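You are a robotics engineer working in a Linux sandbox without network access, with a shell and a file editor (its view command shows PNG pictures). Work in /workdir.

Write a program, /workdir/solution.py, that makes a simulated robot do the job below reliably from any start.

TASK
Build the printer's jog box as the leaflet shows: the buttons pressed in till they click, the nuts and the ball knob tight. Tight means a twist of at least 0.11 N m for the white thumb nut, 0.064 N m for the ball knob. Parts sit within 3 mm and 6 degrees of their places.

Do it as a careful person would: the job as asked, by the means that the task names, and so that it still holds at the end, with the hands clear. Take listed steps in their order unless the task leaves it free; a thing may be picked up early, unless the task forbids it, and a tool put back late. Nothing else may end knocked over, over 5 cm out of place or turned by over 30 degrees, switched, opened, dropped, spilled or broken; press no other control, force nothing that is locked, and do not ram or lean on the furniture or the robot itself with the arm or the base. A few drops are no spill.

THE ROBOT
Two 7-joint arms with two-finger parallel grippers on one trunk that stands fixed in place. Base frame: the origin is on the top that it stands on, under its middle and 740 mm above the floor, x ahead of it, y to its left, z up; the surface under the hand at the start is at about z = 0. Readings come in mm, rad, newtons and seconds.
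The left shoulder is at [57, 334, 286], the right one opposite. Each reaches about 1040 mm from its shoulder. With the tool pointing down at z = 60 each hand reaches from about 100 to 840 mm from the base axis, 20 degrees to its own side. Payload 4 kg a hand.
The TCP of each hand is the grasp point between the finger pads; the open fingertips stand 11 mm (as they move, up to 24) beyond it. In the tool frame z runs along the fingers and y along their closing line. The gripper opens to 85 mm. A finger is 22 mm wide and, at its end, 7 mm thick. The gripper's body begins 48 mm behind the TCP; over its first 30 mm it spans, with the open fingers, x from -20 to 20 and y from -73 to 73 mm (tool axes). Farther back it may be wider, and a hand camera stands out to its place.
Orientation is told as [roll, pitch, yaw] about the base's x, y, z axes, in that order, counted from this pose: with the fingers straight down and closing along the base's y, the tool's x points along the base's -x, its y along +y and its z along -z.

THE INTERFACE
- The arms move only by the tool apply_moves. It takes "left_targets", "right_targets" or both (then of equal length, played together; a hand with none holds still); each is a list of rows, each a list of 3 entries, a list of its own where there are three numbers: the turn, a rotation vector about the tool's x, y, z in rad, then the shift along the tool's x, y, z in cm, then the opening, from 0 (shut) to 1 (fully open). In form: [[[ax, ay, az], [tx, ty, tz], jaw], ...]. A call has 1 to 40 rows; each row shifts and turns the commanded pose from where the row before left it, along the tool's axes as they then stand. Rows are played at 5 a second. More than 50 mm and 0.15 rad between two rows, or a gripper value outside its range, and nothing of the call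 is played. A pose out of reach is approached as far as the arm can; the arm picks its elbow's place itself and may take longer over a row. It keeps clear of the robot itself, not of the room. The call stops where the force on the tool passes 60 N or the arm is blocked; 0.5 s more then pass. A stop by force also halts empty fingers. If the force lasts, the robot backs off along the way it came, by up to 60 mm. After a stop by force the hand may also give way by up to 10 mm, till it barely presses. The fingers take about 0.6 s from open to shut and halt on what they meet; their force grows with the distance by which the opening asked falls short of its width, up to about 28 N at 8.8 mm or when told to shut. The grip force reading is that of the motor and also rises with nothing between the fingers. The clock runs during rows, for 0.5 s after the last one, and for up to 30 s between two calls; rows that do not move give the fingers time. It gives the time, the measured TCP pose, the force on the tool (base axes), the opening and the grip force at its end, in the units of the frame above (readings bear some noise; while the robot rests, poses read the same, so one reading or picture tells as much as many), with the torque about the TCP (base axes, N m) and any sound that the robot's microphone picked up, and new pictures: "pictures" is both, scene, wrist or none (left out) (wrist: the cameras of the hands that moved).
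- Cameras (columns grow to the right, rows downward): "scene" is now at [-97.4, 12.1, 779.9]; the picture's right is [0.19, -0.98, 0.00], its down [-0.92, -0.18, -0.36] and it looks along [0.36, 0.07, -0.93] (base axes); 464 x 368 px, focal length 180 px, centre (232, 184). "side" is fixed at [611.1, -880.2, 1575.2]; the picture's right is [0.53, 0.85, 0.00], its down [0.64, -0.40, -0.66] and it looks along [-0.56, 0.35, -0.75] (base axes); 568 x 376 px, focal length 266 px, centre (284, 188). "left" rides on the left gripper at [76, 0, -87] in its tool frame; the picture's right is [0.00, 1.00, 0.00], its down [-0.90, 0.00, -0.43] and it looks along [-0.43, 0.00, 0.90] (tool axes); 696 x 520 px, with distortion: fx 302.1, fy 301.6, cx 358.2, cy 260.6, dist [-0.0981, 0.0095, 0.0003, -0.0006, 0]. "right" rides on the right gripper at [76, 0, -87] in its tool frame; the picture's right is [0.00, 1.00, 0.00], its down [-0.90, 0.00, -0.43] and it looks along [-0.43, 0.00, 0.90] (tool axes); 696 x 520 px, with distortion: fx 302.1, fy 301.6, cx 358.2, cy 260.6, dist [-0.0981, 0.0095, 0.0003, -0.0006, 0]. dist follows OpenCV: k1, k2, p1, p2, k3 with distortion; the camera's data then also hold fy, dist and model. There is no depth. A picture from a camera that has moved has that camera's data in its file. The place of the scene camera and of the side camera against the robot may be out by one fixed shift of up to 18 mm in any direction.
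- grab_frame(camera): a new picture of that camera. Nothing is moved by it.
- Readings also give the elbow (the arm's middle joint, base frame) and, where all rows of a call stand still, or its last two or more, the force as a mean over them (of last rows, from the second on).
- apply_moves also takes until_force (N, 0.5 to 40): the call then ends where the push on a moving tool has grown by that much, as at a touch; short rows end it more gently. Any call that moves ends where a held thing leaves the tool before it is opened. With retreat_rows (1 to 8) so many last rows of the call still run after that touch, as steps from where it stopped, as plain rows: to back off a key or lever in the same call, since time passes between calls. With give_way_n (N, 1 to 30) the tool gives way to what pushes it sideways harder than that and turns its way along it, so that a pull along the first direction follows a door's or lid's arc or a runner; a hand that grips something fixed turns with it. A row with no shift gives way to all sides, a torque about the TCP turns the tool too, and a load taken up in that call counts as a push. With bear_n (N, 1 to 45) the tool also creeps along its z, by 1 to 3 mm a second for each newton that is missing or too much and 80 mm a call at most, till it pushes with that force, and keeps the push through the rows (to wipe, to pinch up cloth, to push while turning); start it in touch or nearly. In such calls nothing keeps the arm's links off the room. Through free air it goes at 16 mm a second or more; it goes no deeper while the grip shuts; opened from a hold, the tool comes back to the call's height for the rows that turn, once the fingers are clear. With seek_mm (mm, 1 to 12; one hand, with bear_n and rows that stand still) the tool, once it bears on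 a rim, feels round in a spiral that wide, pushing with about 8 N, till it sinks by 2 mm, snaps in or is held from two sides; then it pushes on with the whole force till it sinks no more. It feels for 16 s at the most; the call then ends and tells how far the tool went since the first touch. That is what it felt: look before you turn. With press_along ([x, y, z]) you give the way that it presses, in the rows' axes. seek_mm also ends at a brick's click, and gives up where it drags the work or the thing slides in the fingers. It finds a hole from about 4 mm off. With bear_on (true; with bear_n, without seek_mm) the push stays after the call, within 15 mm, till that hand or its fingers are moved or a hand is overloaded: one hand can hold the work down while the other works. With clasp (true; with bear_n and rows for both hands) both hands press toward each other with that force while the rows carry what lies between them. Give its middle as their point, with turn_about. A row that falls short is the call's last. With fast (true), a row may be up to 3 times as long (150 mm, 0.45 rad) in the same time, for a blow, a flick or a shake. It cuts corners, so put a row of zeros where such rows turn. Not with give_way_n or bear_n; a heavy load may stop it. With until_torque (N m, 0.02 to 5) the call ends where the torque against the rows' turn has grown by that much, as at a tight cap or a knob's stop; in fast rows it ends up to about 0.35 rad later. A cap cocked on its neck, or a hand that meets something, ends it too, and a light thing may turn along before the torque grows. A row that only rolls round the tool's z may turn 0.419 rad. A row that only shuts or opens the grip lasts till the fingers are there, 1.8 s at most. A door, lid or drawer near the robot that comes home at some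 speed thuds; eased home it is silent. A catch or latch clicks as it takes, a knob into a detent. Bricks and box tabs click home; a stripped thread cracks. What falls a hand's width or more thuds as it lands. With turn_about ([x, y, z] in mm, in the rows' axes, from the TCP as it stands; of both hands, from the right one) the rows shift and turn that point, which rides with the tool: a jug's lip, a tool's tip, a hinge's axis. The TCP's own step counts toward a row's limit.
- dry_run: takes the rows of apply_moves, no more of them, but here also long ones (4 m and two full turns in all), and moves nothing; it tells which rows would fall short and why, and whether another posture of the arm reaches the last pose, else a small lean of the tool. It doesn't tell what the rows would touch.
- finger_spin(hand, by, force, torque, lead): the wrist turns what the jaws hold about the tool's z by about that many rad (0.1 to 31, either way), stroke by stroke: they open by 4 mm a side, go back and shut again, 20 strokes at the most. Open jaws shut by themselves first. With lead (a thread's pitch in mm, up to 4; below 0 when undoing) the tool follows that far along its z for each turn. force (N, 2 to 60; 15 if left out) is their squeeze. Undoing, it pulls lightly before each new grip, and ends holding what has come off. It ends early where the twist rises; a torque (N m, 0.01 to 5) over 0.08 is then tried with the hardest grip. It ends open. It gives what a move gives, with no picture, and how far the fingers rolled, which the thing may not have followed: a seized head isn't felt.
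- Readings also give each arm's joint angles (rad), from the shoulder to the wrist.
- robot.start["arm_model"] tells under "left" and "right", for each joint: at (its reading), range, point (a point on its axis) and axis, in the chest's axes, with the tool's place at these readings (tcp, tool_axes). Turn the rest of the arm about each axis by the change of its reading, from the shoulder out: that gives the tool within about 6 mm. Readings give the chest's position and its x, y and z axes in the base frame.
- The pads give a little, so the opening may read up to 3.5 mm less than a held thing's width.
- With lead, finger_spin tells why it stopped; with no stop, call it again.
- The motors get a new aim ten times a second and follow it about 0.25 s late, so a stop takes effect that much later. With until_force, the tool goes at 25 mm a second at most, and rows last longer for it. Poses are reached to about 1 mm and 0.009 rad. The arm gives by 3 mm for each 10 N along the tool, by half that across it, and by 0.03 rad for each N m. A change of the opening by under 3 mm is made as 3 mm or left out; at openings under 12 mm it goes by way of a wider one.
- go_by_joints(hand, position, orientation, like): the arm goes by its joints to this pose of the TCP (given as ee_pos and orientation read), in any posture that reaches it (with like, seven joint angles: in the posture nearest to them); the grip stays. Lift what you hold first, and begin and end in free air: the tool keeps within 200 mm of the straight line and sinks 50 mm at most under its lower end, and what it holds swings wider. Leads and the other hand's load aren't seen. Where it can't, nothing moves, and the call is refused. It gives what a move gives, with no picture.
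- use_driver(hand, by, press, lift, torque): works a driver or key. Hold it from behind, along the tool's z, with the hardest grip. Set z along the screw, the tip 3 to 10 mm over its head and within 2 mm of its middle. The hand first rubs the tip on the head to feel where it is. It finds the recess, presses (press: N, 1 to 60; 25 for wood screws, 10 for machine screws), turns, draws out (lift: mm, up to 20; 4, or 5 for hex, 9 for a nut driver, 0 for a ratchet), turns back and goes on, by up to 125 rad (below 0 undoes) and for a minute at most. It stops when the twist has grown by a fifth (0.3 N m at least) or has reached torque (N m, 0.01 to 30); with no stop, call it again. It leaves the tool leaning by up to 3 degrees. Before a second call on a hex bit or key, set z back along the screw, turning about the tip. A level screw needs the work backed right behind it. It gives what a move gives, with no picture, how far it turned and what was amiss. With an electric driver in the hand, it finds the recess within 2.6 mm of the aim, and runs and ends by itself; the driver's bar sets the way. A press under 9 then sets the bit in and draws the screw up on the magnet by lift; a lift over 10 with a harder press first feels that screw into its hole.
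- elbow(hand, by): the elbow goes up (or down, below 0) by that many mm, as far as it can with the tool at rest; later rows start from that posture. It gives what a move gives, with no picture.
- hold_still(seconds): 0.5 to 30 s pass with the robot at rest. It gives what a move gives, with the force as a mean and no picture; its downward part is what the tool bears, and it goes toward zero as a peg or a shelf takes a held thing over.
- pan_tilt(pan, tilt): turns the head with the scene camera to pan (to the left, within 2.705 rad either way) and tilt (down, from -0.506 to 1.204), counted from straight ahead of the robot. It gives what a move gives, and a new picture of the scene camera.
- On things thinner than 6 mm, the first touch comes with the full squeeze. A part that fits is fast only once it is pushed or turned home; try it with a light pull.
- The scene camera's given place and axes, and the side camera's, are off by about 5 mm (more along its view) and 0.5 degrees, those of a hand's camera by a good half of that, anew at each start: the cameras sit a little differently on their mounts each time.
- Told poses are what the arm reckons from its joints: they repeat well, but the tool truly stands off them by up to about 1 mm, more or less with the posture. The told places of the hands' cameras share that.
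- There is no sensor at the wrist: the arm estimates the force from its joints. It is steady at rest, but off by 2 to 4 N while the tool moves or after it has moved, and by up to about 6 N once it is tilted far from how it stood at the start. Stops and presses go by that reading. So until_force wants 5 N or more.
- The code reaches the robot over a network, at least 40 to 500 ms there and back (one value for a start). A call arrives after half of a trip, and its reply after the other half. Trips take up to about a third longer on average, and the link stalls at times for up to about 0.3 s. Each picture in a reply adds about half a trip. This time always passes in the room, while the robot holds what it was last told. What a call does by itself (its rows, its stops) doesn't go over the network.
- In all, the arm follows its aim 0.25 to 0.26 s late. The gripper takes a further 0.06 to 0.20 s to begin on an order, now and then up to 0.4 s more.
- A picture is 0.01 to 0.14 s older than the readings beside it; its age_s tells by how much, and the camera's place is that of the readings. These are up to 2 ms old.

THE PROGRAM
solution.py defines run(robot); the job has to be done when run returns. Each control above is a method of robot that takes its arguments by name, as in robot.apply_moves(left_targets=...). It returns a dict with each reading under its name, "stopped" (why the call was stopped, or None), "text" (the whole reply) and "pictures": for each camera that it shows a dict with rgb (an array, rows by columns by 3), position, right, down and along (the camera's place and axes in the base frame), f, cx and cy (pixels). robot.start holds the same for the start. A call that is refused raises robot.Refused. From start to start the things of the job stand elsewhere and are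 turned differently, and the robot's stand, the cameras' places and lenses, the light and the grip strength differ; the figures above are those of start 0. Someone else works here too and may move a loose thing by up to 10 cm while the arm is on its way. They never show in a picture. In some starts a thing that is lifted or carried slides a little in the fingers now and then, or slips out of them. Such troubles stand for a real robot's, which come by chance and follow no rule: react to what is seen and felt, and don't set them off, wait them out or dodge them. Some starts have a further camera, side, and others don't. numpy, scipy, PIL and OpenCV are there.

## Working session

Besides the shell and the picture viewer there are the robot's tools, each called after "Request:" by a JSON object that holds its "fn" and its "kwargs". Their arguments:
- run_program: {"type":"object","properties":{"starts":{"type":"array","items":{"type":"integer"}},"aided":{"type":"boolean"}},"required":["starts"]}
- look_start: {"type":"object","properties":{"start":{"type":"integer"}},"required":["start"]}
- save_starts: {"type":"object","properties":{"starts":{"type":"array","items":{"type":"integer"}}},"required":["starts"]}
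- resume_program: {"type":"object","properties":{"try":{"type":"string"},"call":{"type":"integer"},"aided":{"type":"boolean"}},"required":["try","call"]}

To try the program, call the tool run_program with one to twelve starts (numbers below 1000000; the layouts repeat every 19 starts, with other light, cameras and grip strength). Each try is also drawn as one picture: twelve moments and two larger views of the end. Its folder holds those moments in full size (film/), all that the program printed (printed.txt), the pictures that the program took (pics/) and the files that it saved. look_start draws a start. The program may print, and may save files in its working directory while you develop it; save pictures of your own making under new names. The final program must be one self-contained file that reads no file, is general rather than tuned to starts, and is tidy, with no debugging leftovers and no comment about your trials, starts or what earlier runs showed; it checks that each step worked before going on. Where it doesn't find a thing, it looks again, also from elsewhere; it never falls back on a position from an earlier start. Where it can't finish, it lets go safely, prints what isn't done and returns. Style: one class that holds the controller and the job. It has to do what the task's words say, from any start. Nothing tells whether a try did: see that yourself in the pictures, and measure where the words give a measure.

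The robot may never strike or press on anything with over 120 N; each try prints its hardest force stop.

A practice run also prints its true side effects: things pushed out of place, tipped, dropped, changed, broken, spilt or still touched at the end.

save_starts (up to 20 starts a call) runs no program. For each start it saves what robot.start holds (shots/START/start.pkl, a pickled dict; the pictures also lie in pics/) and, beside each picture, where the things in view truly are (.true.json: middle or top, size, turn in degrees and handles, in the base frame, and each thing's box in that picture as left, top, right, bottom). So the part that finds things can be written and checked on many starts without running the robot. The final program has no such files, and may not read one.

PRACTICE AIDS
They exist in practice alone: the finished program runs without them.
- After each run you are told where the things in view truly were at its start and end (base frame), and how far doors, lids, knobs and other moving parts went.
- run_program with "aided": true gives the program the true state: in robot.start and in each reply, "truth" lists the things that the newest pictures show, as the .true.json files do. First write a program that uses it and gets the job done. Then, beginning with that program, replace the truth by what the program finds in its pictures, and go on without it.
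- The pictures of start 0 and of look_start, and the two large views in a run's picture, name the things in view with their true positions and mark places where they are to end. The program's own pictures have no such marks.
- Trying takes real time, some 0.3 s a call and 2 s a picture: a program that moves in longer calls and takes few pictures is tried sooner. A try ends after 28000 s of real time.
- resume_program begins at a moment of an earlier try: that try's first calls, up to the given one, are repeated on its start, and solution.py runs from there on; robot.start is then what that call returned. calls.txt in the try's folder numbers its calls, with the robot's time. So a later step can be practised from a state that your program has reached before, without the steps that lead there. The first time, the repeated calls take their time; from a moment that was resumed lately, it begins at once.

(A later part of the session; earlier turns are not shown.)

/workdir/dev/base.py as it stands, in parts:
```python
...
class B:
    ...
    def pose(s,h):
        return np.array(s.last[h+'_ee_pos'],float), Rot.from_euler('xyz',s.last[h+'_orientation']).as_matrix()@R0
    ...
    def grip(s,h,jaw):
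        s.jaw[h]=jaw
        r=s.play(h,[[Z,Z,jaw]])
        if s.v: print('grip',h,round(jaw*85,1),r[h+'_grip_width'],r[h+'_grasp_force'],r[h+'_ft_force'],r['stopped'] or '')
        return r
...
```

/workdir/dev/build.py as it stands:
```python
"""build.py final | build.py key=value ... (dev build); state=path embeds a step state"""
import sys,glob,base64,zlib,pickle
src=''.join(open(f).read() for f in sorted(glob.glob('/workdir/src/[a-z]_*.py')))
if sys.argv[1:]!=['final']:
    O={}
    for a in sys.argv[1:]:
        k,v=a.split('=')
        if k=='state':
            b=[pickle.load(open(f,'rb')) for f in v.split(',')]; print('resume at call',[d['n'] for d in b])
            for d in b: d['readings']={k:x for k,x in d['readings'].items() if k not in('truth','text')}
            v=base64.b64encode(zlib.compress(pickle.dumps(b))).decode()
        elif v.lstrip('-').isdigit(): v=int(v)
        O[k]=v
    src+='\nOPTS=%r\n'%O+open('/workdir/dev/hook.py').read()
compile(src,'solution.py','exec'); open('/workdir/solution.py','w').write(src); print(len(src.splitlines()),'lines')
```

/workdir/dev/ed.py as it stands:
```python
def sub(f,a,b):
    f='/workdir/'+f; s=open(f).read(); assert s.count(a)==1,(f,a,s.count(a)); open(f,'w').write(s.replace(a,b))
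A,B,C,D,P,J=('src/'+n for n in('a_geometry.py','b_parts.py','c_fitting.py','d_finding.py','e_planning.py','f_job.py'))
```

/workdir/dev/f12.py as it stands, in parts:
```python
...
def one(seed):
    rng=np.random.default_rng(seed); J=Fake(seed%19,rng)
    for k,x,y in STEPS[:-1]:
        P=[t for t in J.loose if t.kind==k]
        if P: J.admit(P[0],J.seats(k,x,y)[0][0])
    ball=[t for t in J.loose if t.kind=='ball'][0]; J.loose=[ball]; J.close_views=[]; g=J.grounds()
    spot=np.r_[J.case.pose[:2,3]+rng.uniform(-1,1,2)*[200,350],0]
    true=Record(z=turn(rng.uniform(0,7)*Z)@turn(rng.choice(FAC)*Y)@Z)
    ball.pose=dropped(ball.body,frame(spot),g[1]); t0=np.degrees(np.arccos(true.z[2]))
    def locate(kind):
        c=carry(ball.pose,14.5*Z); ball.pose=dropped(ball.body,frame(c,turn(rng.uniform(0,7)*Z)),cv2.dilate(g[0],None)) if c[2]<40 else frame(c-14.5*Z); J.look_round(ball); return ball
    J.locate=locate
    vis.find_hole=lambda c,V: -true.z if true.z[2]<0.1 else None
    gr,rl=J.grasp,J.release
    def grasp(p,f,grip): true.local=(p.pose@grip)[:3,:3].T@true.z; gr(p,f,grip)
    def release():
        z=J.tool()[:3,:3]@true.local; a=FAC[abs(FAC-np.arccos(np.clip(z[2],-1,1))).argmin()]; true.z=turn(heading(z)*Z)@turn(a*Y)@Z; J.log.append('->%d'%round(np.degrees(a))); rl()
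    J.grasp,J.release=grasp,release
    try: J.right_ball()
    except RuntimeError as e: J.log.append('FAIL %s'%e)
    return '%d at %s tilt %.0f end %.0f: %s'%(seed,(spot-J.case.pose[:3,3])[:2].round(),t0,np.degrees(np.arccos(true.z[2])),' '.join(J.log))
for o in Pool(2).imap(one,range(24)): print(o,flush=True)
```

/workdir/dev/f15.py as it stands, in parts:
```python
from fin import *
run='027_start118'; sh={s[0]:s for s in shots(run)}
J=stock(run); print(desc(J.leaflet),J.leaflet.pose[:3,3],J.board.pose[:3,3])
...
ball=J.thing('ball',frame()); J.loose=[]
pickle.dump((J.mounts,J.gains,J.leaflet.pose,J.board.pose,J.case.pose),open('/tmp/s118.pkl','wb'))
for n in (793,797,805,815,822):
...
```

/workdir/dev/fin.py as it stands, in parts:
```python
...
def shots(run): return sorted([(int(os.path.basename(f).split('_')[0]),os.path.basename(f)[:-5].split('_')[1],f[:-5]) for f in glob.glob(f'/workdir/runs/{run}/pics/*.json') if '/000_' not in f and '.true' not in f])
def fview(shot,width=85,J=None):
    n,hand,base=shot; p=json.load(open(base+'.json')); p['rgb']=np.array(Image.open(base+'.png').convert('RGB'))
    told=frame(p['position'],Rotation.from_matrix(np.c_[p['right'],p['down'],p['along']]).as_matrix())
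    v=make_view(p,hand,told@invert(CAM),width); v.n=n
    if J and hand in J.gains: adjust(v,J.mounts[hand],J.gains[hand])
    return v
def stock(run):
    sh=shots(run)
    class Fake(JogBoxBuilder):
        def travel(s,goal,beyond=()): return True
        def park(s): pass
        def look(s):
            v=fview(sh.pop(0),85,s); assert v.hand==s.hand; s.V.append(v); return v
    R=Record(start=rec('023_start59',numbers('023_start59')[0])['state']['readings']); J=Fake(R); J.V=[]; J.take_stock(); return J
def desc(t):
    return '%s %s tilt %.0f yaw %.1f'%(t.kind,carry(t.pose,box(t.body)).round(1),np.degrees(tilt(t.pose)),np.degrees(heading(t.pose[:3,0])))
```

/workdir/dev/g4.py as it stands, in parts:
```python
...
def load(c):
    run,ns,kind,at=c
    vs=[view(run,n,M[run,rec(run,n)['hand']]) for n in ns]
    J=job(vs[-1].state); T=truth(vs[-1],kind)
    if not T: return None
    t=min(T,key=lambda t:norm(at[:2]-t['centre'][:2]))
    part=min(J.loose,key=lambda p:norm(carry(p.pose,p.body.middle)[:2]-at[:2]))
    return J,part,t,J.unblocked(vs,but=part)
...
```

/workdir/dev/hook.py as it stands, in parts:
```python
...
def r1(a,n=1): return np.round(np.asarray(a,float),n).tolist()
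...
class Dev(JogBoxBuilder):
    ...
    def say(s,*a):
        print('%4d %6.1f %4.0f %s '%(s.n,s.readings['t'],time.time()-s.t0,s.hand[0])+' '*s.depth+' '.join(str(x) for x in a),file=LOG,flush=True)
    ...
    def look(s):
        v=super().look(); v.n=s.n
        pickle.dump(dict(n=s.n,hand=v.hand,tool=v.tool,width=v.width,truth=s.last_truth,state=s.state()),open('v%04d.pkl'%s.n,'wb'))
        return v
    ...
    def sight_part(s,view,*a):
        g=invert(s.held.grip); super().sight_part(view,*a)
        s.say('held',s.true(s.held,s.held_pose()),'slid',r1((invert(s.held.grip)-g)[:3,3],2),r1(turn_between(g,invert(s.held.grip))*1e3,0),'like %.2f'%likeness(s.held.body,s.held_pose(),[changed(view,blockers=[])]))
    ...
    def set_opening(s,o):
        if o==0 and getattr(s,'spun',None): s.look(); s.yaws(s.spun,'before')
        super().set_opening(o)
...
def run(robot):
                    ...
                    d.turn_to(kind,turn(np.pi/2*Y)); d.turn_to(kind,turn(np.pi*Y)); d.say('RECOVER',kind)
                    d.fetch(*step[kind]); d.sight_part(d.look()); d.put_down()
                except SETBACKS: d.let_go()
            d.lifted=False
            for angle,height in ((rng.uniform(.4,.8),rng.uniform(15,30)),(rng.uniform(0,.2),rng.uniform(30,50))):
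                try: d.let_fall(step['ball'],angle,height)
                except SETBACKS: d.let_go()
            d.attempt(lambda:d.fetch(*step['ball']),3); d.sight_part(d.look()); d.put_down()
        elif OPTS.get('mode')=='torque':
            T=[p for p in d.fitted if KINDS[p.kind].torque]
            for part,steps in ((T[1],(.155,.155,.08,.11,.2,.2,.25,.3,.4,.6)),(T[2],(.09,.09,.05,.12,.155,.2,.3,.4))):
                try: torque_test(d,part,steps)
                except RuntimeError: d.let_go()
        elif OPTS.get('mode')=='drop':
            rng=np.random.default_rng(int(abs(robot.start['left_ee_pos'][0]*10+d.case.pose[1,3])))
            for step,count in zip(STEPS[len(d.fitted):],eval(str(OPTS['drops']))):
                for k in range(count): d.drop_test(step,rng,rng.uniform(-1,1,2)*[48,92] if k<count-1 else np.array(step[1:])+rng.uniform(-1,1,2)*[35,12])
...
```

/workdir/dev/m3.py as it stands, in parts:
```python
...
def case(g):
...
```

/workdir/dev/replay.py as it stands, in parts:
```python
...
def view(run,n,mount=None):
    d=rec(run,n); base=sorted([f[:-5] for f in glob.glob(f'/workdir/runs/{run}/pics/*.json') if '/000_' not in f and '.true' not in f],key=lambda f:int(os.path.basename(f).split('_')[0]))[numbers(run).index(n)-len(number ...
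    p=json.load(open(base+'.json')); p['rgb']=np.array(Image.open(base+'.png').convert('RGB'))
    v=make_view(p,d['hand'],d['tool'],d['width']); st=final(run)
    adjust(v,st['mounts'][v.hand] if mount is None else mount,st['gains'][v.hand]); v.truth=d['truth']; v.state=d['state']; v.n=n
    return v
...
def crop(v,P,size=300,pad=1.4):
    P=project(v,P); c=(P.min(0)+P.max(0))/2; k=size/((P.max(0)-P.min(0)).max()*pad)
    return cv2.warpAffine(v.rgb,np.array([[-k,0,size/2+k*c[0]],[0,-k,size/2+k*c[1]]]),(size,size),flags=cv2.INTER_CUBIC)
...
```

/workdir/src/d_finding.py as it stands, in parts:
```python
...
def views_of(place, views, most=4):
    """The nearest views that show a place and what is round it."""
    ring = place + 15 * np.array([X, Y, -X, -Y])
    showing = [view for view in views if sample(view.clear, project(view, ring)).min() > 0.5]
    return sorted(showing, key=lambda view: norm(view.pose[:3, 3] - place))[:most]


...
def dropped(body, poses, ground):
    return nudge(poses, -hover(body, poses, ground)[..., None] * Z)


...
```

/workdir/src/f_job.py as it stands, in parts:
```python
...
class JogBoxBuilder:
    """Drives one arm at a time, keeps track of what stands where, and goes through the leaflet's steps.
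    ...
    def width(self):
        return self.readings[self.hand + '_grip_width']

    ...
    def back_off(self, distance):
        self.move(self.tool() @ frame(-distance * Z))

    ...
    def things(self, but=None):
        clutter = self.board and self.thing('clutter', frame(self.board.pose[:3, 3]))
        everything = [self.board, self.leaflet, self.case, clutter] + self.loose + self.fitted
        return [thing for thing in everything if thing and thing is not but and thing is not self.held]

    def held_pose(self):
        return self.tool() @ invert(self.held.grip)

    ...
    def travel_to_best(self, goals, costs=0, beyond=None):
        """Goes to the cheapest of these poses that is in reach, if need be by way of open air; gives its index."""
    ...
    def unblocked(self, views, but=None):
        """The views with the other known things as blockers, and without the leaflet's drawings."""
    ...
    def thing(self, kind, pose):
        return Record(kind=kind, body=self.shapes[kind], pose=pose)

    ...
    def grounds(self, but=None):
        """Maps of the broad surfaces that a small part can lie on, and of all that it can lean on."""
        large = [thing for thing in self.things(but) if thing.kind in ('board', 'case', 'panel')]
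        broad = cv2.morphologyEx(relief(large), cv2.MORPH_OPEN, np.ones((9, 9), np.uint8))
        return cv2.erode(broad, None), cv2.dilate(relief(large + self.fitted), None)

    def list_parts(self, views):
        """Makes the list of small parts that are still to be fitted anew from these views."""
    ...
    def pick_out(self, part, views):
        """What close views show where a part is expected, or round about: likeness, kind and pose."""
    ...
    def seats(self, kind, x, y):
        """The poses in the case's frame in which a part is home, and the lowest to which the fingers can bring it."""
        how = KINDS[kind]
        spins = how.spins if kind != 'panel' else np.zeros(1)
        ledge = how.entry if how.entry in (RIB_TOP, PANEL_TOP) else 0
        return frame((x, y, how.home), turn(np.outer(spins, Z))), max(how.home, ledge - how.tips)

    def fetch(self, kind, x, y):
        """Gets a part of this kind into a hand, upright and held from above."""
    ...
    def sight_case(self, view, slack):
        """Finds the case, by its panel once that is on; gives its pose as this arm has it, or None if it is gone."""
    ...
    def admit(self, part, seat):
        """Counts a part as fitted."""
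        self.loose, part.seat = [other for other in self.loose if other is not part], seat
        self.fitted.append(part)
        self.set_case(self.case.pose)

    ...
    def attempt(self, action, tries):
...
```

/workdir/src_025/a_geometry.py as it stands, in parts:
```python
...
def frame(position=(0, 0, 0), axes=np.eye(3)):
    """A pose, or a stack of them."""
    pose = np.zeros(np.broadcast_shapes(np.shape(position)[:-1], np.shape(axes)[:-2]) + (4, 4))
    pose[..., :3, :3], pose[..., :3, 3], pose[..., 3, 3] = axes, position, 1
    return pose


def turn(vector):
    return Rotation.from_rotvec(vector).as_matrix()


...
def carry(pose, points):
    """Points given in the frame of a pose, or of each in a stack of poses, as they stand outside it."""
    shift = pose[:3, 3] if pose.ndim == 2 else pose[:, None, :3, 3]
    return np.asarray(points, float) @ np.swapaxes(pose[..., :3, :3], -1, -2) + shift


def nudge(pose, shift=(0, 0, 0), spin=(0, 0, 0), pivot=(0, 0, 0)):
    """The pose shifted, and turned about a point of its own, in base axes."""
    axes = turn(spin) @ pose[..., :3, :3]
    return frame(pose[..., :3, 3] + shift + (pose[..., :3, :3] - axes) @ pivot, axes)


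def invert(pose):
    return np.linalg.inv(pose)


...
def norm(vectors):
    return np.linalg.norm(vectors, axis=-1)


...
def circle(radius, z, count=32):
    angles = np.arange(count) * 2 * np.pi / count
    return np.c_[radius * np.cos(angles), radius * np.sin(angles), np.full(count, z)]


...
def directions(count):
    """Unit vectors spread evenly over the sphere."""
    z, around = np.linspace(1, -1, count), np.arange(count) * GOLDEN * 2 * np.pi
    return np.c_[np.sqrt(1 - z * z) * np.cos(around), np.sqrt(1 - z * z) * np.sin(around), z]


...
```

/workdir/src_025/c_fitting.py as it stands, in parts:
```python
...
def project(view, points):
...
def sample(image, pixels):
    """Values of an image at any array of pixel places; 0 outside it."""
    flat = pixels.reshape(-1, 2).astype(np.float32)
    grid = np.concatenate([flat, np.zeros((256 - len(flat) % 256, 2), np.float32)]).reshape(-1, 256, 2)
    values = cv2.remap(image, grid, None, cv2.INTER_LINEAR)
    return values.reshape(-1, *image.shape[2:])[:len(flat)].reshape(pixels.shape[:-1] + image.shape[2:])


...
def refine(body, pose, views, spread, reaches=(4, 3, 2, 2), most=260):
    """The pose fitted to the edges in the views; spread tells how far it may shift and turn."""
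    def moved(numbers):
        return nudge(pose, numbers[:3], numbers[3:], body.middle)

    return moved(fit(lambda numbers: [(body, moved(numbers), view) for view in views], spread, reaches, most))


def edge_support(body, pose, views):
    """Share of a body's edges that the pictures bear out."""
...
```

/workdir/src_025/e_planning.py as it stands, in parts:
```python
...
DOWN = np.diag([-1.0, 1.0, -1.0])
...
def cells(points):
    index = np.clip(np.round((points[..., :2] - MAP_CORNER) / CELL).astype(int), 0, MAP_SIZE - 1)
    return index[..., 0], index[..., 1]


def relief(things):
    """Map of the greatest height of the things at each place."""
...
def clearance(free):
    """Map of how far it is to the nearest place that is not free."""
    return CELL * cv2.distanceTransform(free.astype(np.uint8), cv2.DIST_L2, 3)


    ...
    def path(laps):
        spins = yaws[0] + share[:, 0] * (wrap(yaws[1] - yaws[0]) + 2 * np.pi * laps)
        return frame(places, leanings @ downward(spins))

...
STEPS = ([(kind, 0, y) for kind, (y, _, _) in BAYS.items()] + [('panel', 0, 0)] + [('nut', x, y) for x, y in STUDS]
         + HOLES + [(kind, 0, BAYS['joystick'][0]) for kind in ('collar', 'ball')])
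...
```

View /tmp/a.png

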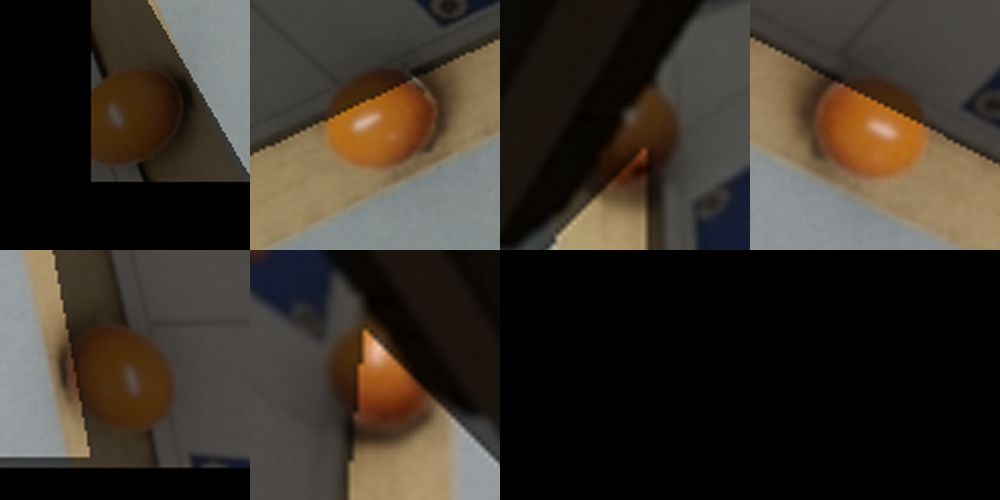

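```bash
cd /workdir/dev; for f in ../runs/0{16,19,23}_*/log.txt; do grep -q "STEP 13" $f && { echo -n "$(basename $(dirname $f)) "; sed -n '/STEP 12/,$p' $f | grep -E "shaft|held ball|peck " | sed -E 's/.*shaft/sh/; s/.*slid (\[[^]]*\]).*/slid\1/; s/.*peck ([0-9]) tool xy (\[[^]]*\]).*entry/p\1\2/' | tr '\n' ' '; echo; }; done; cat > f16.py <<'E'
from fin import *
run='027_start118'; sh={s[0]:s for s in shots(run)}
J=JogBoxBuilder(Record(start={})); J.mounts,J.gains,lp,bp,cp=pickle.load(open('/tmp/s118.pkl','rb')); J.leaflet=J.thing('leaflet',lp); J.board=J.thing('board',bp); J.case=J.thing('case',cp)
for k,x,y in STEPS[:-1]: J.admit(J.thing(k,frame()),J.seats(k,x,y)[0][0][None][0])
ims=[]; js=J.fitted[2]; col=J.fitted[-1]
for n in (793,805,815,822):
    v=fview(sh[n],33 if n<800 else 44 if n<810 else 85,J); c=J.sight_case(v,5)
    print(n,[(invert(c)@refine(js.body,nudge(c@js.seat,np.array(d)),[v],[3,3,0,0,0,0]))[:2,3].round(2).tolist() for d in ((0,0,0),(1,0,0),(-1,0,0))],'collar',(invert(c)@refine(col.body,c@col.seat,[v],[3,3,0,0,0,0]))[:2,3].round(2),'sup',round(edge_support(js.body,c@js.seat,[v]),2))
    P=carry(c,(0,60,70))+directions(30)*20; im=crop(v,P,400,1.0); Q=project(v,P); cc=(Q.min(0)+Q.max(0))/2; k=400/(Q.max(0)-Q.min(0)).max()
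    a=np.linspace(0,2*np.pi,24)
    for r,z in ((3,82),(4.5,76),(16,51)):
        for p in project(v,carry(c,np.c_[r*np.cos(a),60+r*np.sin(a),0*a+z])): cv2.circle(im,tuple(np.round(200-k*(p-cc)).astype(int).tolist()),1,(0,255,0),-1)
    ims.append(im)
Image.fromarray(np.concatenate(ims,1)).save('/tmp/a.png')
E
rm -f /tmp/a.png; timeout 100 python f16.py; sed -n 1,12p ../src/b_parts.py; sed -n 36,48p ../src/b_parts.py; grep -n "def ball_shape" -A8 ../src/b_parts.py
```

```text
016_start41 sh [0.26, 60.1] p1[-0.35, 0.49] -25.3 slid[0.61, 0.55, 0.02] sh [0.02, 59.78] slid[-0.45, -0.39, -0.06] p1[-0.14, 0.65] 0.7 
016_start45 sh [0.1, 60.13] p1[0.63, 0.42] -1.4 p2[0.99, -0.17] -25.4 slid[-0.04, -0.46, 0.0] sh [-0.1, 59.97] slid[0.51, 0.28, 0.02] p1[-0.08, 0.1] -0.1 
016_start50 sh [0.03, 59.73] p1[0.16, -0.19] -25.2 slid[-0.23, -0.06, -0.03] sh [0.08, 60.02] slid[0.06, -0.06, -0.05] p1[0.21, 0.1] 0.5 
016_start52 sh [-0.31, 59.84] p1[0.42, -0.42] -24.5 slid[0.23, -0.37, -0.03] sh [-0.11, 59.93] slid[-0.02, -0.12, -0.04] p1[0.58, -0.66] 0.7 slid[-0.56, 0.29, -0.05] p2[0.48, 0.11] 0.4 
019_start57 sh [0.17, 60.31] p1[0.13, 0.79] -24.6 slid[-0.45, 0.2, -0.06] sh [0.23, 59.85] slid[-0.05, 0.08, -0.03] p1[0.7, -0.74] 0.5 slid[-0.05, 0.2, -0.07] p2[0.25, 0.33] 0.6 
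019_start58 sh [-0.04, 60.25] p1[0.16, -0.28] -24.9 slid[-0.98, 0.8, -0.02] sh [0.29, 59.86] slid[-0.1, 0.12, -0.02] p1[-0.38, 0.04] 0.4 
019_start61 sh [0.07, 59.97] p1[-0.27, 0.34] -25.1 slid[-0.22, 0.54, -0.08] sh [0.03, 59.87] slid[-0.63, 0.18, -0.08] p1[0.28, 0.05] 0.4 
019_start62 sh [-0.08, 60.08] p1[-0.08, 0.22] -25.6 slid[-0.06, 0.51, -0.03] sh [0.11, 60.46] slid[0.3, 0.25, -0.03] p1[-0.06, -0.1] 0.1 
019_start65 sh [-0.03, 59.76] p1[0.43, -0.43] -25.5 slid[-0.5, 0.35, -0.03] sh [0.06, 59.72] slid[-0.01, 0.24, -0.03] p1[-0.19, 0.13] -0.3 
019_start73 sh [0.01, 60.04] p1[0.58, -0.25] -24.9 slid[-0.51, 0.3, -0.05] sh [0.05, 59.81] slid[0.14, 0.06, -0.05] p1[-0.37, -0.53] 0.3 
019_start75 sh [0.06, 59.78] p1[-0.06, 0.21] -25.0 slid[-0.38, 0.06, -0.06] sh [0.19, 59.7] slid[0.04, 0.25, -0.03] p1[0.04, 0.18] 0.1 
023_start59 sh [-0.07, 60.09] p1[-0.36, 0.48] -0.8 p2[0.33, -0.01] -0.8 p3[0.21, -0.17] -25.1 slid[-0.65, 0.55, -0.04] sh [0.06, 60.04] slid[0.12, 0.09, -0.06] p1[0.29, -0.03] 0.4 
023_start66 sh [0.03, 59.48] p1[0.18, -0.48] -25.2 slid[0.37, 0.09, -0.02] sh [-0.08, 59.87] slid[0.12, -0.13, -0.03] p1[0.42, 0.58] 0.2 
023_start67 sh [0.07, 59.94] p1[0.08, 0.69] -25.5 slid[-0.23, 0.07, -0.04] sh [0.01, 59.98] slid[0.09, -0.04, -0.02] p1[-0.18, 0.08] 0.4 
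023_start68 sh [-0.29, 60.06] p1[0.83, 0.69] -0.6 p2[0.24, 0.14] -0.5 p3[0.21, 0.16] -0.3 p4[0.4, 0.3] -25.2 slid[0.57, 0.11, 0.01] sh [0.29, 60.11] slid[0.54, -0.19, 0.01] p1[0.65, -0.76] 0.6 slid[-0.5, 0.34, -0.0] p2[0.29, 0.06] 0.3 
023_start70 sh [0.16, 59.84] p1[0.44, 0.22] -1.3 p2[0.03, 0.49] -1.8 p3[-0.07, -0.62] -25.7 slid[-0.08, 0.13, -0.04] sh [-0.4, 59.79] slid[0.55, 0.02, -0.02] p1[0.58, 0.57] 0.7 slid[0.01, 0.18, -0.02] p2[0.53, -0.47] 0.6 
023_start74 sh [0.31, 59.69] p1[-0.11, 0.85] -25.7 slid[-0.56, 0.53, -0.06] sh [0.2, 60.13] slid[0.29, -0.25, -0.04] p1[-0.52, -0.49] 0.3 
793 [[0.31, 60.43], [0.34, 60.42], [0.11, 60.2]] collar [ 0.29 60.67] sup 0.24
805 [[-1.15, 59.77], [0.17, 60.11], [-1.18, 59.74]] collar [-1.64 59.63] sup 0.27
815 [[-1.26, 58.76], [-1.02, 59.31], [-1.36, 58.78]] collar [-1.5 59.6] sup 0.26
822 [[-0.74, 59.5], [-0.35, 59.52], [-0.84, 59.47]] collar [-1.32 59.7 ] sup 0.2


# ---------------------------------------------------------------- the kit
# Each thing's origin is the middle of its underside. The case and the panel are long along y.

BOARD_TOP, REST_TOP = 8.0, 20.0
CASE_FLOOR, RIB_TOP, CASE_RIM, PANEL_TOP, STUD_TOP, SHAFT_TOP = 4.0, 12.0, 46.0, 51.0, 57.0, 82.0
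BAYS = {'radio': (-64, 24, 13), 'battery': (-8, 23, 17), 'joystick': (60, 21, 21)}
STUDS = [(51, -96), (-51, 96)]
BALL_RADIUS, BALL_CENTRE = 16.8, 14.5
HOLES = [('white button', -34, 0), ('green button', -34, -41), ('yellow button', -34, -82),
         ('black button', 14, -41), ('black button', 14, -82), ('stop button', 14, 2)]


def joystick_shape():
    tabs = [block(2 + 5 * abs(y), 2 + 5 * abs(x), 27, 28.3, 'cyan', (18.5 * x, 18.5 * y, 0))
            for x, y in ((1, 0), (-1, 0), (0, 1), (0, -1))]
    return shape([pillow(21, 21, 0, 28, 1.5, 'black'), lathe([(16, 28), (16, 34)], 'black'),
                  lathe([(4.5, 34), (4.5, 72)], 'metal', count=16),
                  lathe([(3, 72), (3, 78)], 'metal', count=16)] + tabs)


def battery_shape():
    return shape([pillow(22.9, 8.3, 0, 17, 5, 'teal', (0, side * 8.5, 0)) for side in (-1, 1)]
                 + [block(8, 17, -0.05, 17.05, 'white', drawn=False)])
63:def ball_shape():
64-    profile = [(BALL_RADIUS * np.cos(a), BALL_CENTRE + BALL_RADIUS * np.sin(a)) for a in np.linspace(-1.04, 1.45, 16)]
65-    return shape([lathe(profile, 'orange')])
66-
67-
68-def collar_shape():
69-    return shape([lathe([(16, 0), (16, 8), (8, 12)], 'black')], [mark(circle(5, 12))])
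70-
71-
```

View /tmp/a.png

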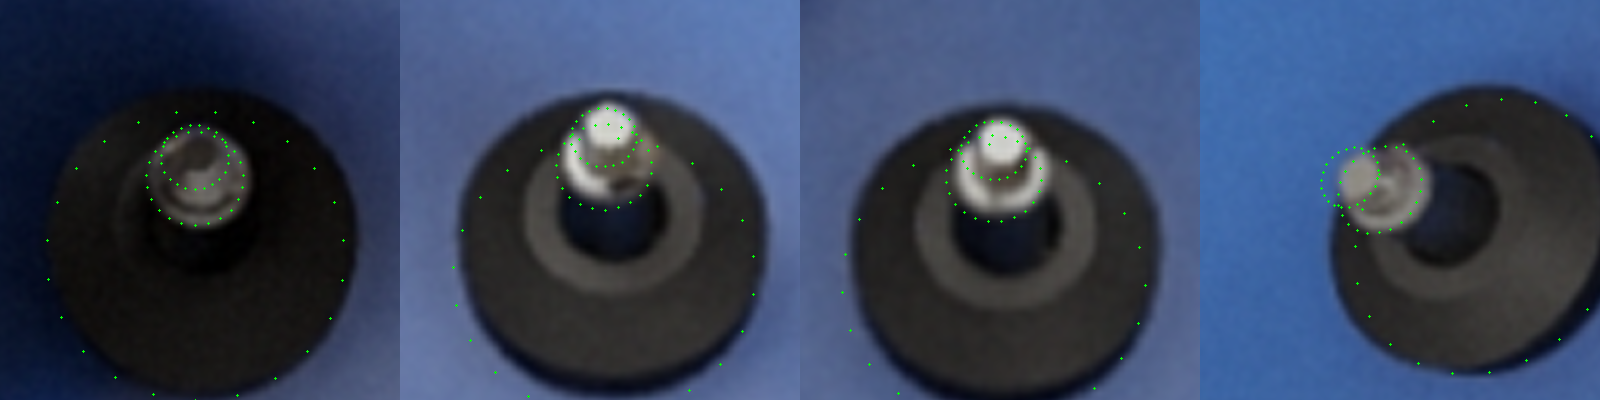

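```bash
cd /workdir/dev; python - <<'E'
from ed import *
sub(D,'''    """The nearest views that show a place and what is round it."""
    ring = place + 15 * np.array([X, Y, -X, -Y])
    showing = [view for view in views if sample(view.clear, project(view, ring)).min() > 0.5]
''','''    """The nearest views that show a place and what is round it; failing those, the ones that show most of it."""
    ring = place + 15 * np.array([X, Y, -X, -Y])
    sides = [(sample(view.clear, project(view, ring)) > 0.5).sum() for view in views]
    showing = [view for view, count in zip(views, sides) if count == max(sides + [3])]
''')
E
cat > f17.py <<'E'
from fin import *
run='027_start118'; sh={s[0]:s for s in shots(run)}
J=JogBoxBuilder(Record(start={})); J.mounts,J.gains,lp,bp,cp=pickle.load(open('/tmp/s118.pkl','rb')); J.leaflet=J.thing('leaflet',lp); J.board=J.thing('board',bp); J.case=J.thing('case',cp)
for k,x,y in STEPS[:-1]: J.admit(J.thing(k,frame()),J.seats(k,x,y)[0][0])
J.sight_case(fview(sh[815],85,J),5)
for a,b in ((828,860),(863,899)):
    J.list_parts([fview(sh[n],85,J) for n in sorted(sh) if a<=n<=b]); print([desc(t) for t in J.loose],flush=True)
ball=J.loose[0]
for ns in ((815,822),(819,825),(805,819),(837,851)):
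    V=J.unblocked([fview(sh[n],44 if n==805 else 85,J) for n in ns],but=ball); sc,k,p=J.pick_out(ball,V); print(ns,round(sc,2),k,p is not None and p[:3,3].round(1),p is not None and [round(edge_support(ball.body,p,[v]),2) for v in V],flush=True)
E
cat > f18.py <<'E'
import re
s=open('f12.py').read().replace('Fake(seed%19,rng)','Fake(4,rng)').replace("spot=np.r_[J.case.pose[:2,3]+rng.uniform(-1,1,2)*[200,350],0]","spot=np.array([504.,27,0]); J.leaflet.pose=frame((521.6,48,0),turn(-0.026*Z))").replace("for o in Pool(2).imap(one,range(24)): print(o,flush=True)","for i in (1,2): print(one(i),flush=True)")
exec(s)
E
(timeout 100 python f18.py > /tmp/f18.txt 2>&1 &) ; timeout 100 python f17.py; sleep 15; cat /tmp/f18.txt
```

```text
['ball [504.8  26.2  17.3] tilt 36 yaw -136.1']
['ball [505.5  26.7  16.9] tilt 17 yaw 124.3']
(815, 822) 0.45 ball [5.066e+02 2.400e+01 1.000e-01] [np.float64(0.5), np.float64(0.26)]
(819, 825) 0.48 ball [5.061e+02 2.450e+01 4.000e-01] [np.float64(0.2), np.float64(0.59)]
(805, 819) 0.41 ball [5.063e+02 2.420e+01 4.000e-01] [np.float64(0.54), np.float64(0.2)]
(837, 851) 0.55 ball [505.2  26.4   0.9] [np.float64(0.4), np.float64(0.55)]
1 at [164.  27.] tilt 0 end 0: r19/w33 put(450,-176)20 ->0 r39/w33 put(462,-249)60 ->105 r45/w33 put(450,-241)60 ->0
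```

```bash
cd /workdir/dev; grep -n "def edge_support" -A14 ../src/c_fitting.py; cat /tmp/f18.txt; cat > f19.py <<'E'
from fin import *
import vis
from multiprocessing import Pool
new=vis.views_of
def old(place,views,most=4):
    ring = place + 15 * np.array([X, Y, -X, -Y])
    return sorted([v for v in views if sample(v.clear, project(v, ring)).min() > 0.5], key=lambda v: norm(v.pose[:3, 3] - place))[:most]
def one(run):
    vis.views_of=new; J=stock(run); A=[(t.kind,carry(t.pose,t.body.middle)) for t in J.loose]
    vis.views_of=old; J.list_parts(J.V[:8]); B=[(t.kind,carry(t.pose,t.body.middle)) for t in J.loose]
    d=lambda A,B:[(k,p.round().tolist()) for k,p in A if not any(k==j and norm(p-q)<6 for j,q in B)]
    return run,len(A),len(B),'new only',d(A,B),'old only',d(B,A)
for o in Pool(2).imap(one,sys.argv[1:]): print(*o,flush=True)
E
time timeout 230 python f19.py 027_start117 027_start118 027_start119 027_start120 027_start121 026_start112 026_start113 026_start114 026_start115 026_start116
```

```text
221:def edge_support(body, pose, views):
222-    """Share of a body's edges that the pictures bear out."""
223-    hits, count = 0.0, 20.0
224-    for view in views:
225-        line = contour(body, pose, view)
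226-        miss, weight = nearest_edges(view, line, 2)
227-        worth = np.where(line.outer, 1.0, 0.5)
228-        hits, count = hits + (worth * weight * np.exp(-0.5 * (miss / 0.8) ** 2)).sum(), count + worth.sum()
229-    return hits / count
1 at [164.  27.] tilt 0 end 0: r19/w33 put(450,-176)20 ->0 r39/w33 put(462,-249)60 ->105 r45/w33 put(450,-241)60 ->0
2 at [164.  27.] tilt 168 end 0: r11/w33 put(449,-172)11 ->168 r38/w33 put(415,-212)29 ->105 r45/w33 put(450,-242)59 ->0
027_start117 14 14 new only [] old only []
027_start118 14 14 new only [] old only []
027_start119 14 14 new only [] old only []
027_start120 14 14 new only [] old only []
027_start121 14 14 new only [] old only []
026_start112 14 14 new only [] old only []
real	3m50.010s
user	0m2.724s
sys	0m0.527s
```

```bash
cd /workdir; rm -f /tmp/a.png; cat > dev/endpics2.py <<'E'
import sys,glob,os
from PIL import Image
rows=[]
for r in sys.argv[1:]:
    P=sorted([f for f in glob.glob(f'/workdir/runs/{r}/pics/*.png') if '/000_' not in f],key=lambda f:int(os.path.basename(f).split('_')[0]))
    C=[l.split() for l in open(f'/workdir/runs/{r}/calls.txt')]; fs=[int(c[0]) for c in C if c[-1]=='finger_spin']
    k=lambda n:sum(c[-1]=='grab_frame' for c in C if int(c[0])<n)
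    rows.append([P[-1],P[k(fs[-1])]])
im=Image.new('RGB',(len(rows)*480,720))
for i,r in enumerate(rows):
    for j,f in enumerate(r): im.paste(Image.open(f).rotate(180).resize((480,360),Image.LANCZOS),(i*480,j*360))
im.save('/tmp/a.png')
E
python dev/endpics2.py 027_start117 027_start119 027_start120 027_start121
```

```text
(no output)
```

View /tmp/a.png

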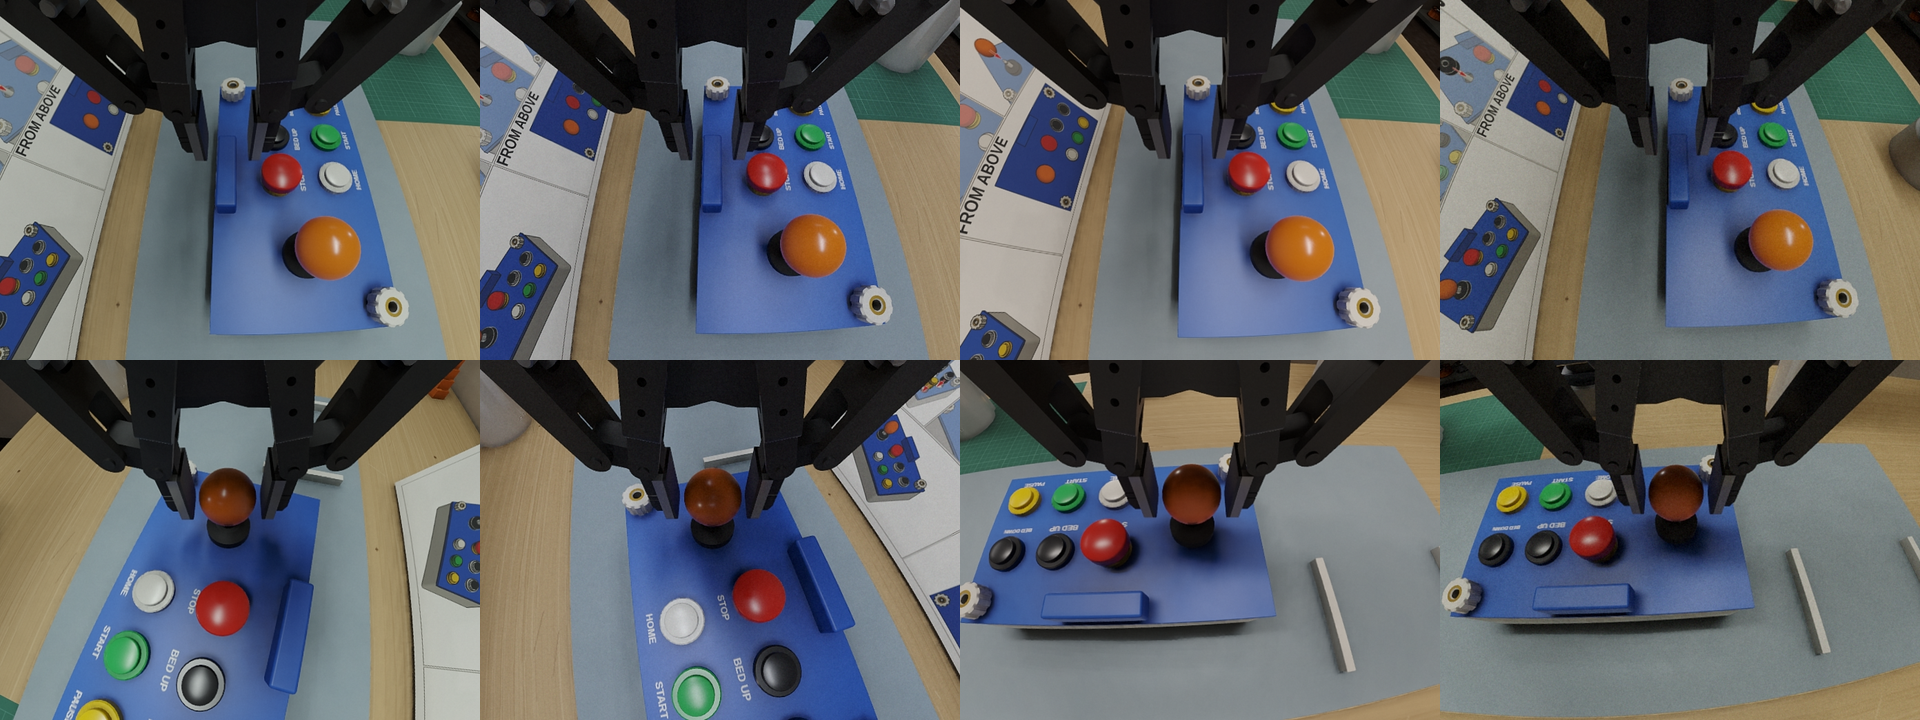

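```bash
cd /workdir/dev; python - <<'E'
from ed import *
sub('dev/hook.py',"""        elif OPTS.get('mode')=='torque':""","""        elif OPTS.get('mode')=='ball':
            part=d.fetch(*STEPS[-1]); near=d.leaflet.pose[1,3]+np.arange(-120,121,20); H=relief(d.things())
            spots=np.c_[0*near+d.leaflet.pose[0,3]-24,near,0*near+22]; spot=spots[clearance((H<9)|(relief([d.leaflet])>0))[cells(spots)].argmax()]
            d.travel_to_best(frame(spot,turn(0.5*X)@turn(np.outer([0,np.pi],Z))@DOWN@part.grip[:3,:3].T)@part.grip)
            part.pose=dropped(part.body,d.held_pose(),d.grounds()[0]); d.held=None
            d.set_opening(d.width()+20); d.say('DROPPED ball',r1(spot)); d.back_off(40)
            d.attempt(lambda:d.fetch(*STEPS[-1]),4); d.sight_part(d.look()); raise TimeoutError('done')
        elif OPTS.get('mode')=='torque':""")
E
cd ..; python dev/build.py mode=ball cap=480
```

```text
2114 lines
```

Request:
{"fn": "run_program", "kwargs": {"starts": [118,113,119], "aided": true}}

```text
start 118: the program ran to its end; ended at 379 s after 196 calls; force stops 0; side effects: jb ball is still touched; picture: runs/028_start118/film.png
truly, at the start (base frame, mm): joystick unit middle [269.0, 245.0, 47.0], turned 149.0 degrees; radio module middle [175.0, 311.0, 11.0], turned -164.0 degrees; button panel middle [407.0, 250.0, 33.0], turned -90.0 degrees; dust collar middle [478.0, -314.0, 14.0], turned 159.0 degrees; white thumb nut middle [442.0, -1.0, 15.0], turned -105.0 degrees; white thumb nut middle [484.0, -78.0, 15.0], turned -47.0 degrees; ball knob middle [415.0, -257.0, 23.0], turned 26.0 degrees; white push button middle [215.0, -134.0, 22.0], turned -91.0 degrees; green push button middle [279.0, -222.0, 22.0], turned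 -145.0 degrees; yellow push button middle [267.0, -369.0, 22.0], turned 36.0 degrees; black push button middle [197.0, -364.0, 22.0], turned 4.0 degrees; stop button middle [286.0, -427.0, 20.0], turned 63.0 degrees; jog box leaflet middle [618.0, 40.0, 133.0], turned -91.0 degrees; jog box case middle [340.0, 0.0, 36.0], turned -90.0 degrees; jog box parts board middle [340.0, 0.0, 10.0], turned -90.0 degrees
truly, at the end (base frame, mm): joystick unit middle [269.0, 245.0, 47.0], turned 149.0 degrees; battery block middle [137.0, 231.0, 9.0], turned -18.0 degrees; radio module middle [175.0, 311.0, 11.0], turned -164.0 degrees; button panel middle [407.0, 250.0, 33.0], turned -90.0 degrees; dust collar middle [478.0, -314.0, 14.0], turned 159.0 degrees; white thumb nut middle [442.0, -1.0, 15.0], turned -105.0 degrees; white thumb nut middle [484.0, -78.0, 15.0], turned -48.0 degrees; ball knob middle [449.0, -201.0, 46.0], turned 78.0 degrees; white push button middle [215.0, -134.0, 22.0], turned -91.0 degrees; green push button middle [279.0, -222.0, 22.0], turned -145.0 degrees; black push button middle [197.0, -364.0, 22.0], turned 4.0 degrees; jog box case middle [340.0, 0.0, 36.0], turned -90.0 degrees; jog box parts board middle [340.0, 0.0, 10.0], turned -90.0 degrees; jog box leaflet middle [618.0, 40.0, 133.0], turned -91.0 degrees; trial print middle [680.0, 500.0, 45.0], turned -76.0 degrees; teal filament reel middle [630.0, 745.0, 33.0], turned -70.0 degrees
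Traceback (most recent call last):
  File "solution.py", line 2091, in run
    d.attempt(lambda:d.fetch(*STEPS[-1]),4); d.sight_part(d.look()); raise TimeoutError('done')
                                                                     ^^^^^^^^^^^^^^^^^^^^^^^^^^
TimeoutError: done

start 113: the program ran to its end; ended at 406 s after 218 calls; force stops 0; side effects: jb ball is still touched; picture: runs/028_start113/film.png
truly, at the start (base frame, mm): joystick unit middle [50.0, 233.0, 39.0], turned -18.0 degrees; battery block middle [184.0, 301.0, 17.0], turned 28.0 degrees; radio module middle [192.0, 441.0, 11.0], turned -21.0 degrees; button panel middle [357.0, 300.0, 33.0], turned -90.0 degrees; dust collar middle [431.0, -293.0, 14.0], turned 12.0 degrees; white thumb nut middle [407.0, -75.0, 15.0], turned 157.0 degrees; white thumb nut middle [425.0, -169.0, 15.0], turned -136.0 degrees; ball knob middle [378.0, -233.0, 23.0], turned 19.0 degrees; white push button middle [215.0, -335.0, 13.0], turned -152.0 degrees; green push button middle [156.0, -310.0, 22.0], turned 123.0 degrees; yellow push button middle [221.0, -175.0, 22.0], turned 117.0 degrees; black push button middle [297.0, -334.0, 14.0], turned -121.0 degrees; black push button middle [282.0, -227.0, 22.0], turned -130.0 degrees; jog box leaflet middle [569.0, 53.0, 133.0], turned -94.0 degrees; jog box case middle [290.0, 50.0, 36.0], turned -90.0 degrees; jog box parts board middle [290.0, 50.0, 10.0], turned -90.0 degrees
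truly, at the end (base frame, mm): joystick unit middle [50.0, 233.0, 39.0], turned -18.0 degrees; battery block middle [184.0, 301.0, 17.0], turned 28.0 degrees; radio module middle [192.0, 441.0, 11.0], turned -21.0 degrees; button panel middle [357.0, 300.0, 33.0], turned -90.0 degrees; dust collar middle [431.0, -293.0, 14.0], turned 12.0 degrees; white thumb nut middle [407.0, -75.0, 15.0], turned 157.0 degrees; white thumb nut middle [425.0, -169.0, 15.0], turned -136.0 degrees; ball knob middle [353.0, -130.0, 47.0], turned 7.0 degrees; white push button middle [215.0, -335.0, 13.0], turned -152.0 degrees; yellow push button middle [221.0, -175.0, 22.0], turned 117.0 degrees; black push button middle [297.0, -334.0, 14.0], turned -121.0 degrees; black push button middle [282.0, -227.0, 22.0], turned -130.0 degrees; stop button middle [11.0, -106.0, 20.0], turned -28.0 degrees; jog box case middle [290.0, 50.0, 36.0], turned -90.0 degrees; jog box parts board middle [290.0, 50.0, 10.0], turned -90.0 degrees; jog box leaflet middle [573.0, 52.0, 133.0], turned -93.0 degrees
Traceback (most recent call last):
  File "solution.py", line 2091, in run
    d.attempt(lambda:d.fetch(*STEPS[-1]),4); d.sight_part(d.look()); raise TimeoutError('done')
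                                                                     ^^^^^^^^^^^^^^^^^^^^^^^^^^
TimeoutError: done

start 119: the program ran to its end; ended at 312 s after 157 calls; force stops 0; side effects: jb ball is still touched; picture: runs/028_start119/film.png
truly, at the start (base frame, mm): joystick unit middle [164.0, 101.0, 43.0], turned 121.0 degrees; battery block middle [175.0, 188.0, 13.0], turned -52.0 degrees; radio module middle [217.0, 270.0, 15.0], turned -156.0 degrees; button panel middle [407.0, 200.0, 33.0], turned -90.0 degrees; dust collar middle [374.0, -289.0, 14.0], turned 23.0 degrees; white thumb nut middle [380.0, -240.0, 15.0], turned 6.0 degrees; white thumb nut middle [456.0, -28.0, 15.0], turned 45.0 degrees; ball knob middle [571.0, -327.0, 15.0], turned -23.0 degrees; white push button middle [225.0, -381.0, 22.0], turned 127.0 degrees; green push button middle [215.0, -202.0, 22.0], turned -45.0 degrees; yellow push button middle [331.0, -401.0, 22.0], turned 140.0 degrees; black push button middle [244.0, -283.0, 22.0], turned 162.0 degrees; black push button middle [118.0, -191.0, 14.0], turned 104.0 degrees; stop button middle [317.0, -207.0, 28.0], turned 178.0 degrees; jog box leaflet middle [620.0, -47.0, 133.0], turned -88.0 degrees; jog box case middle [340.0, -50.0, 36.0], turned -90.0 degrees
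truly, at the end (base frame, mm): joystick unit middle [164.0, 101.0, 43.0], turned 121.0 degrees; battery block middle [174.0, 188.0, 13.0], turned -52.0 degrees; radio module middle [217.0, 270.0, 15.0], turned -156.0 degrees; button panel middle [407.0, 200.0, 33.0], turned -90.0 degrees; dust collar middle [374.0, -289.0, 14.0], turned 23.0 degrees; white thumb nut middle [380.0, -240.0, 15.0], turned 6.0 degrees; white thumb nut middle [456.0, -28.0, 15.0], turned 45.0 degrees; ball knob middle [448.0, -205.0, 46.0], turned 157.0 degrees; white push button middle [225.0, -381.0, 22.0], turned 127.0 degrees; green push button middle [215.0, -202.0, 22.0], turned -45.0 degrees; yellow push button middle [331.0, -401.0, 22.0], turned 140.0 degrees; black push button middle [244.0, -283.0, 22.0], turned 162.0 degrees; black push button middle [118.0, -191.0, 14.0], turned 104.0 degrees; stop button middle [317.0, -207.0, 28.0], turned 178.0 degrees; jog box case middle [340.0, -50.0, 36.0], turned -90.0 degrees; jog box parts board middle [340.0, -50.0, 10.0], turned -90.0 degrees
Traceback (most recent call last):
  File "solution.py", line 2091, in run
    d.attempt(lambda:d.fetch(*STEPS[-1]),4); d.sight_part(d.look()); raise TimeoutError('done')
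                                                                     ^^^^^^^^^^^^^^^^^^^^^^^^^^
TimeoutError: done
```

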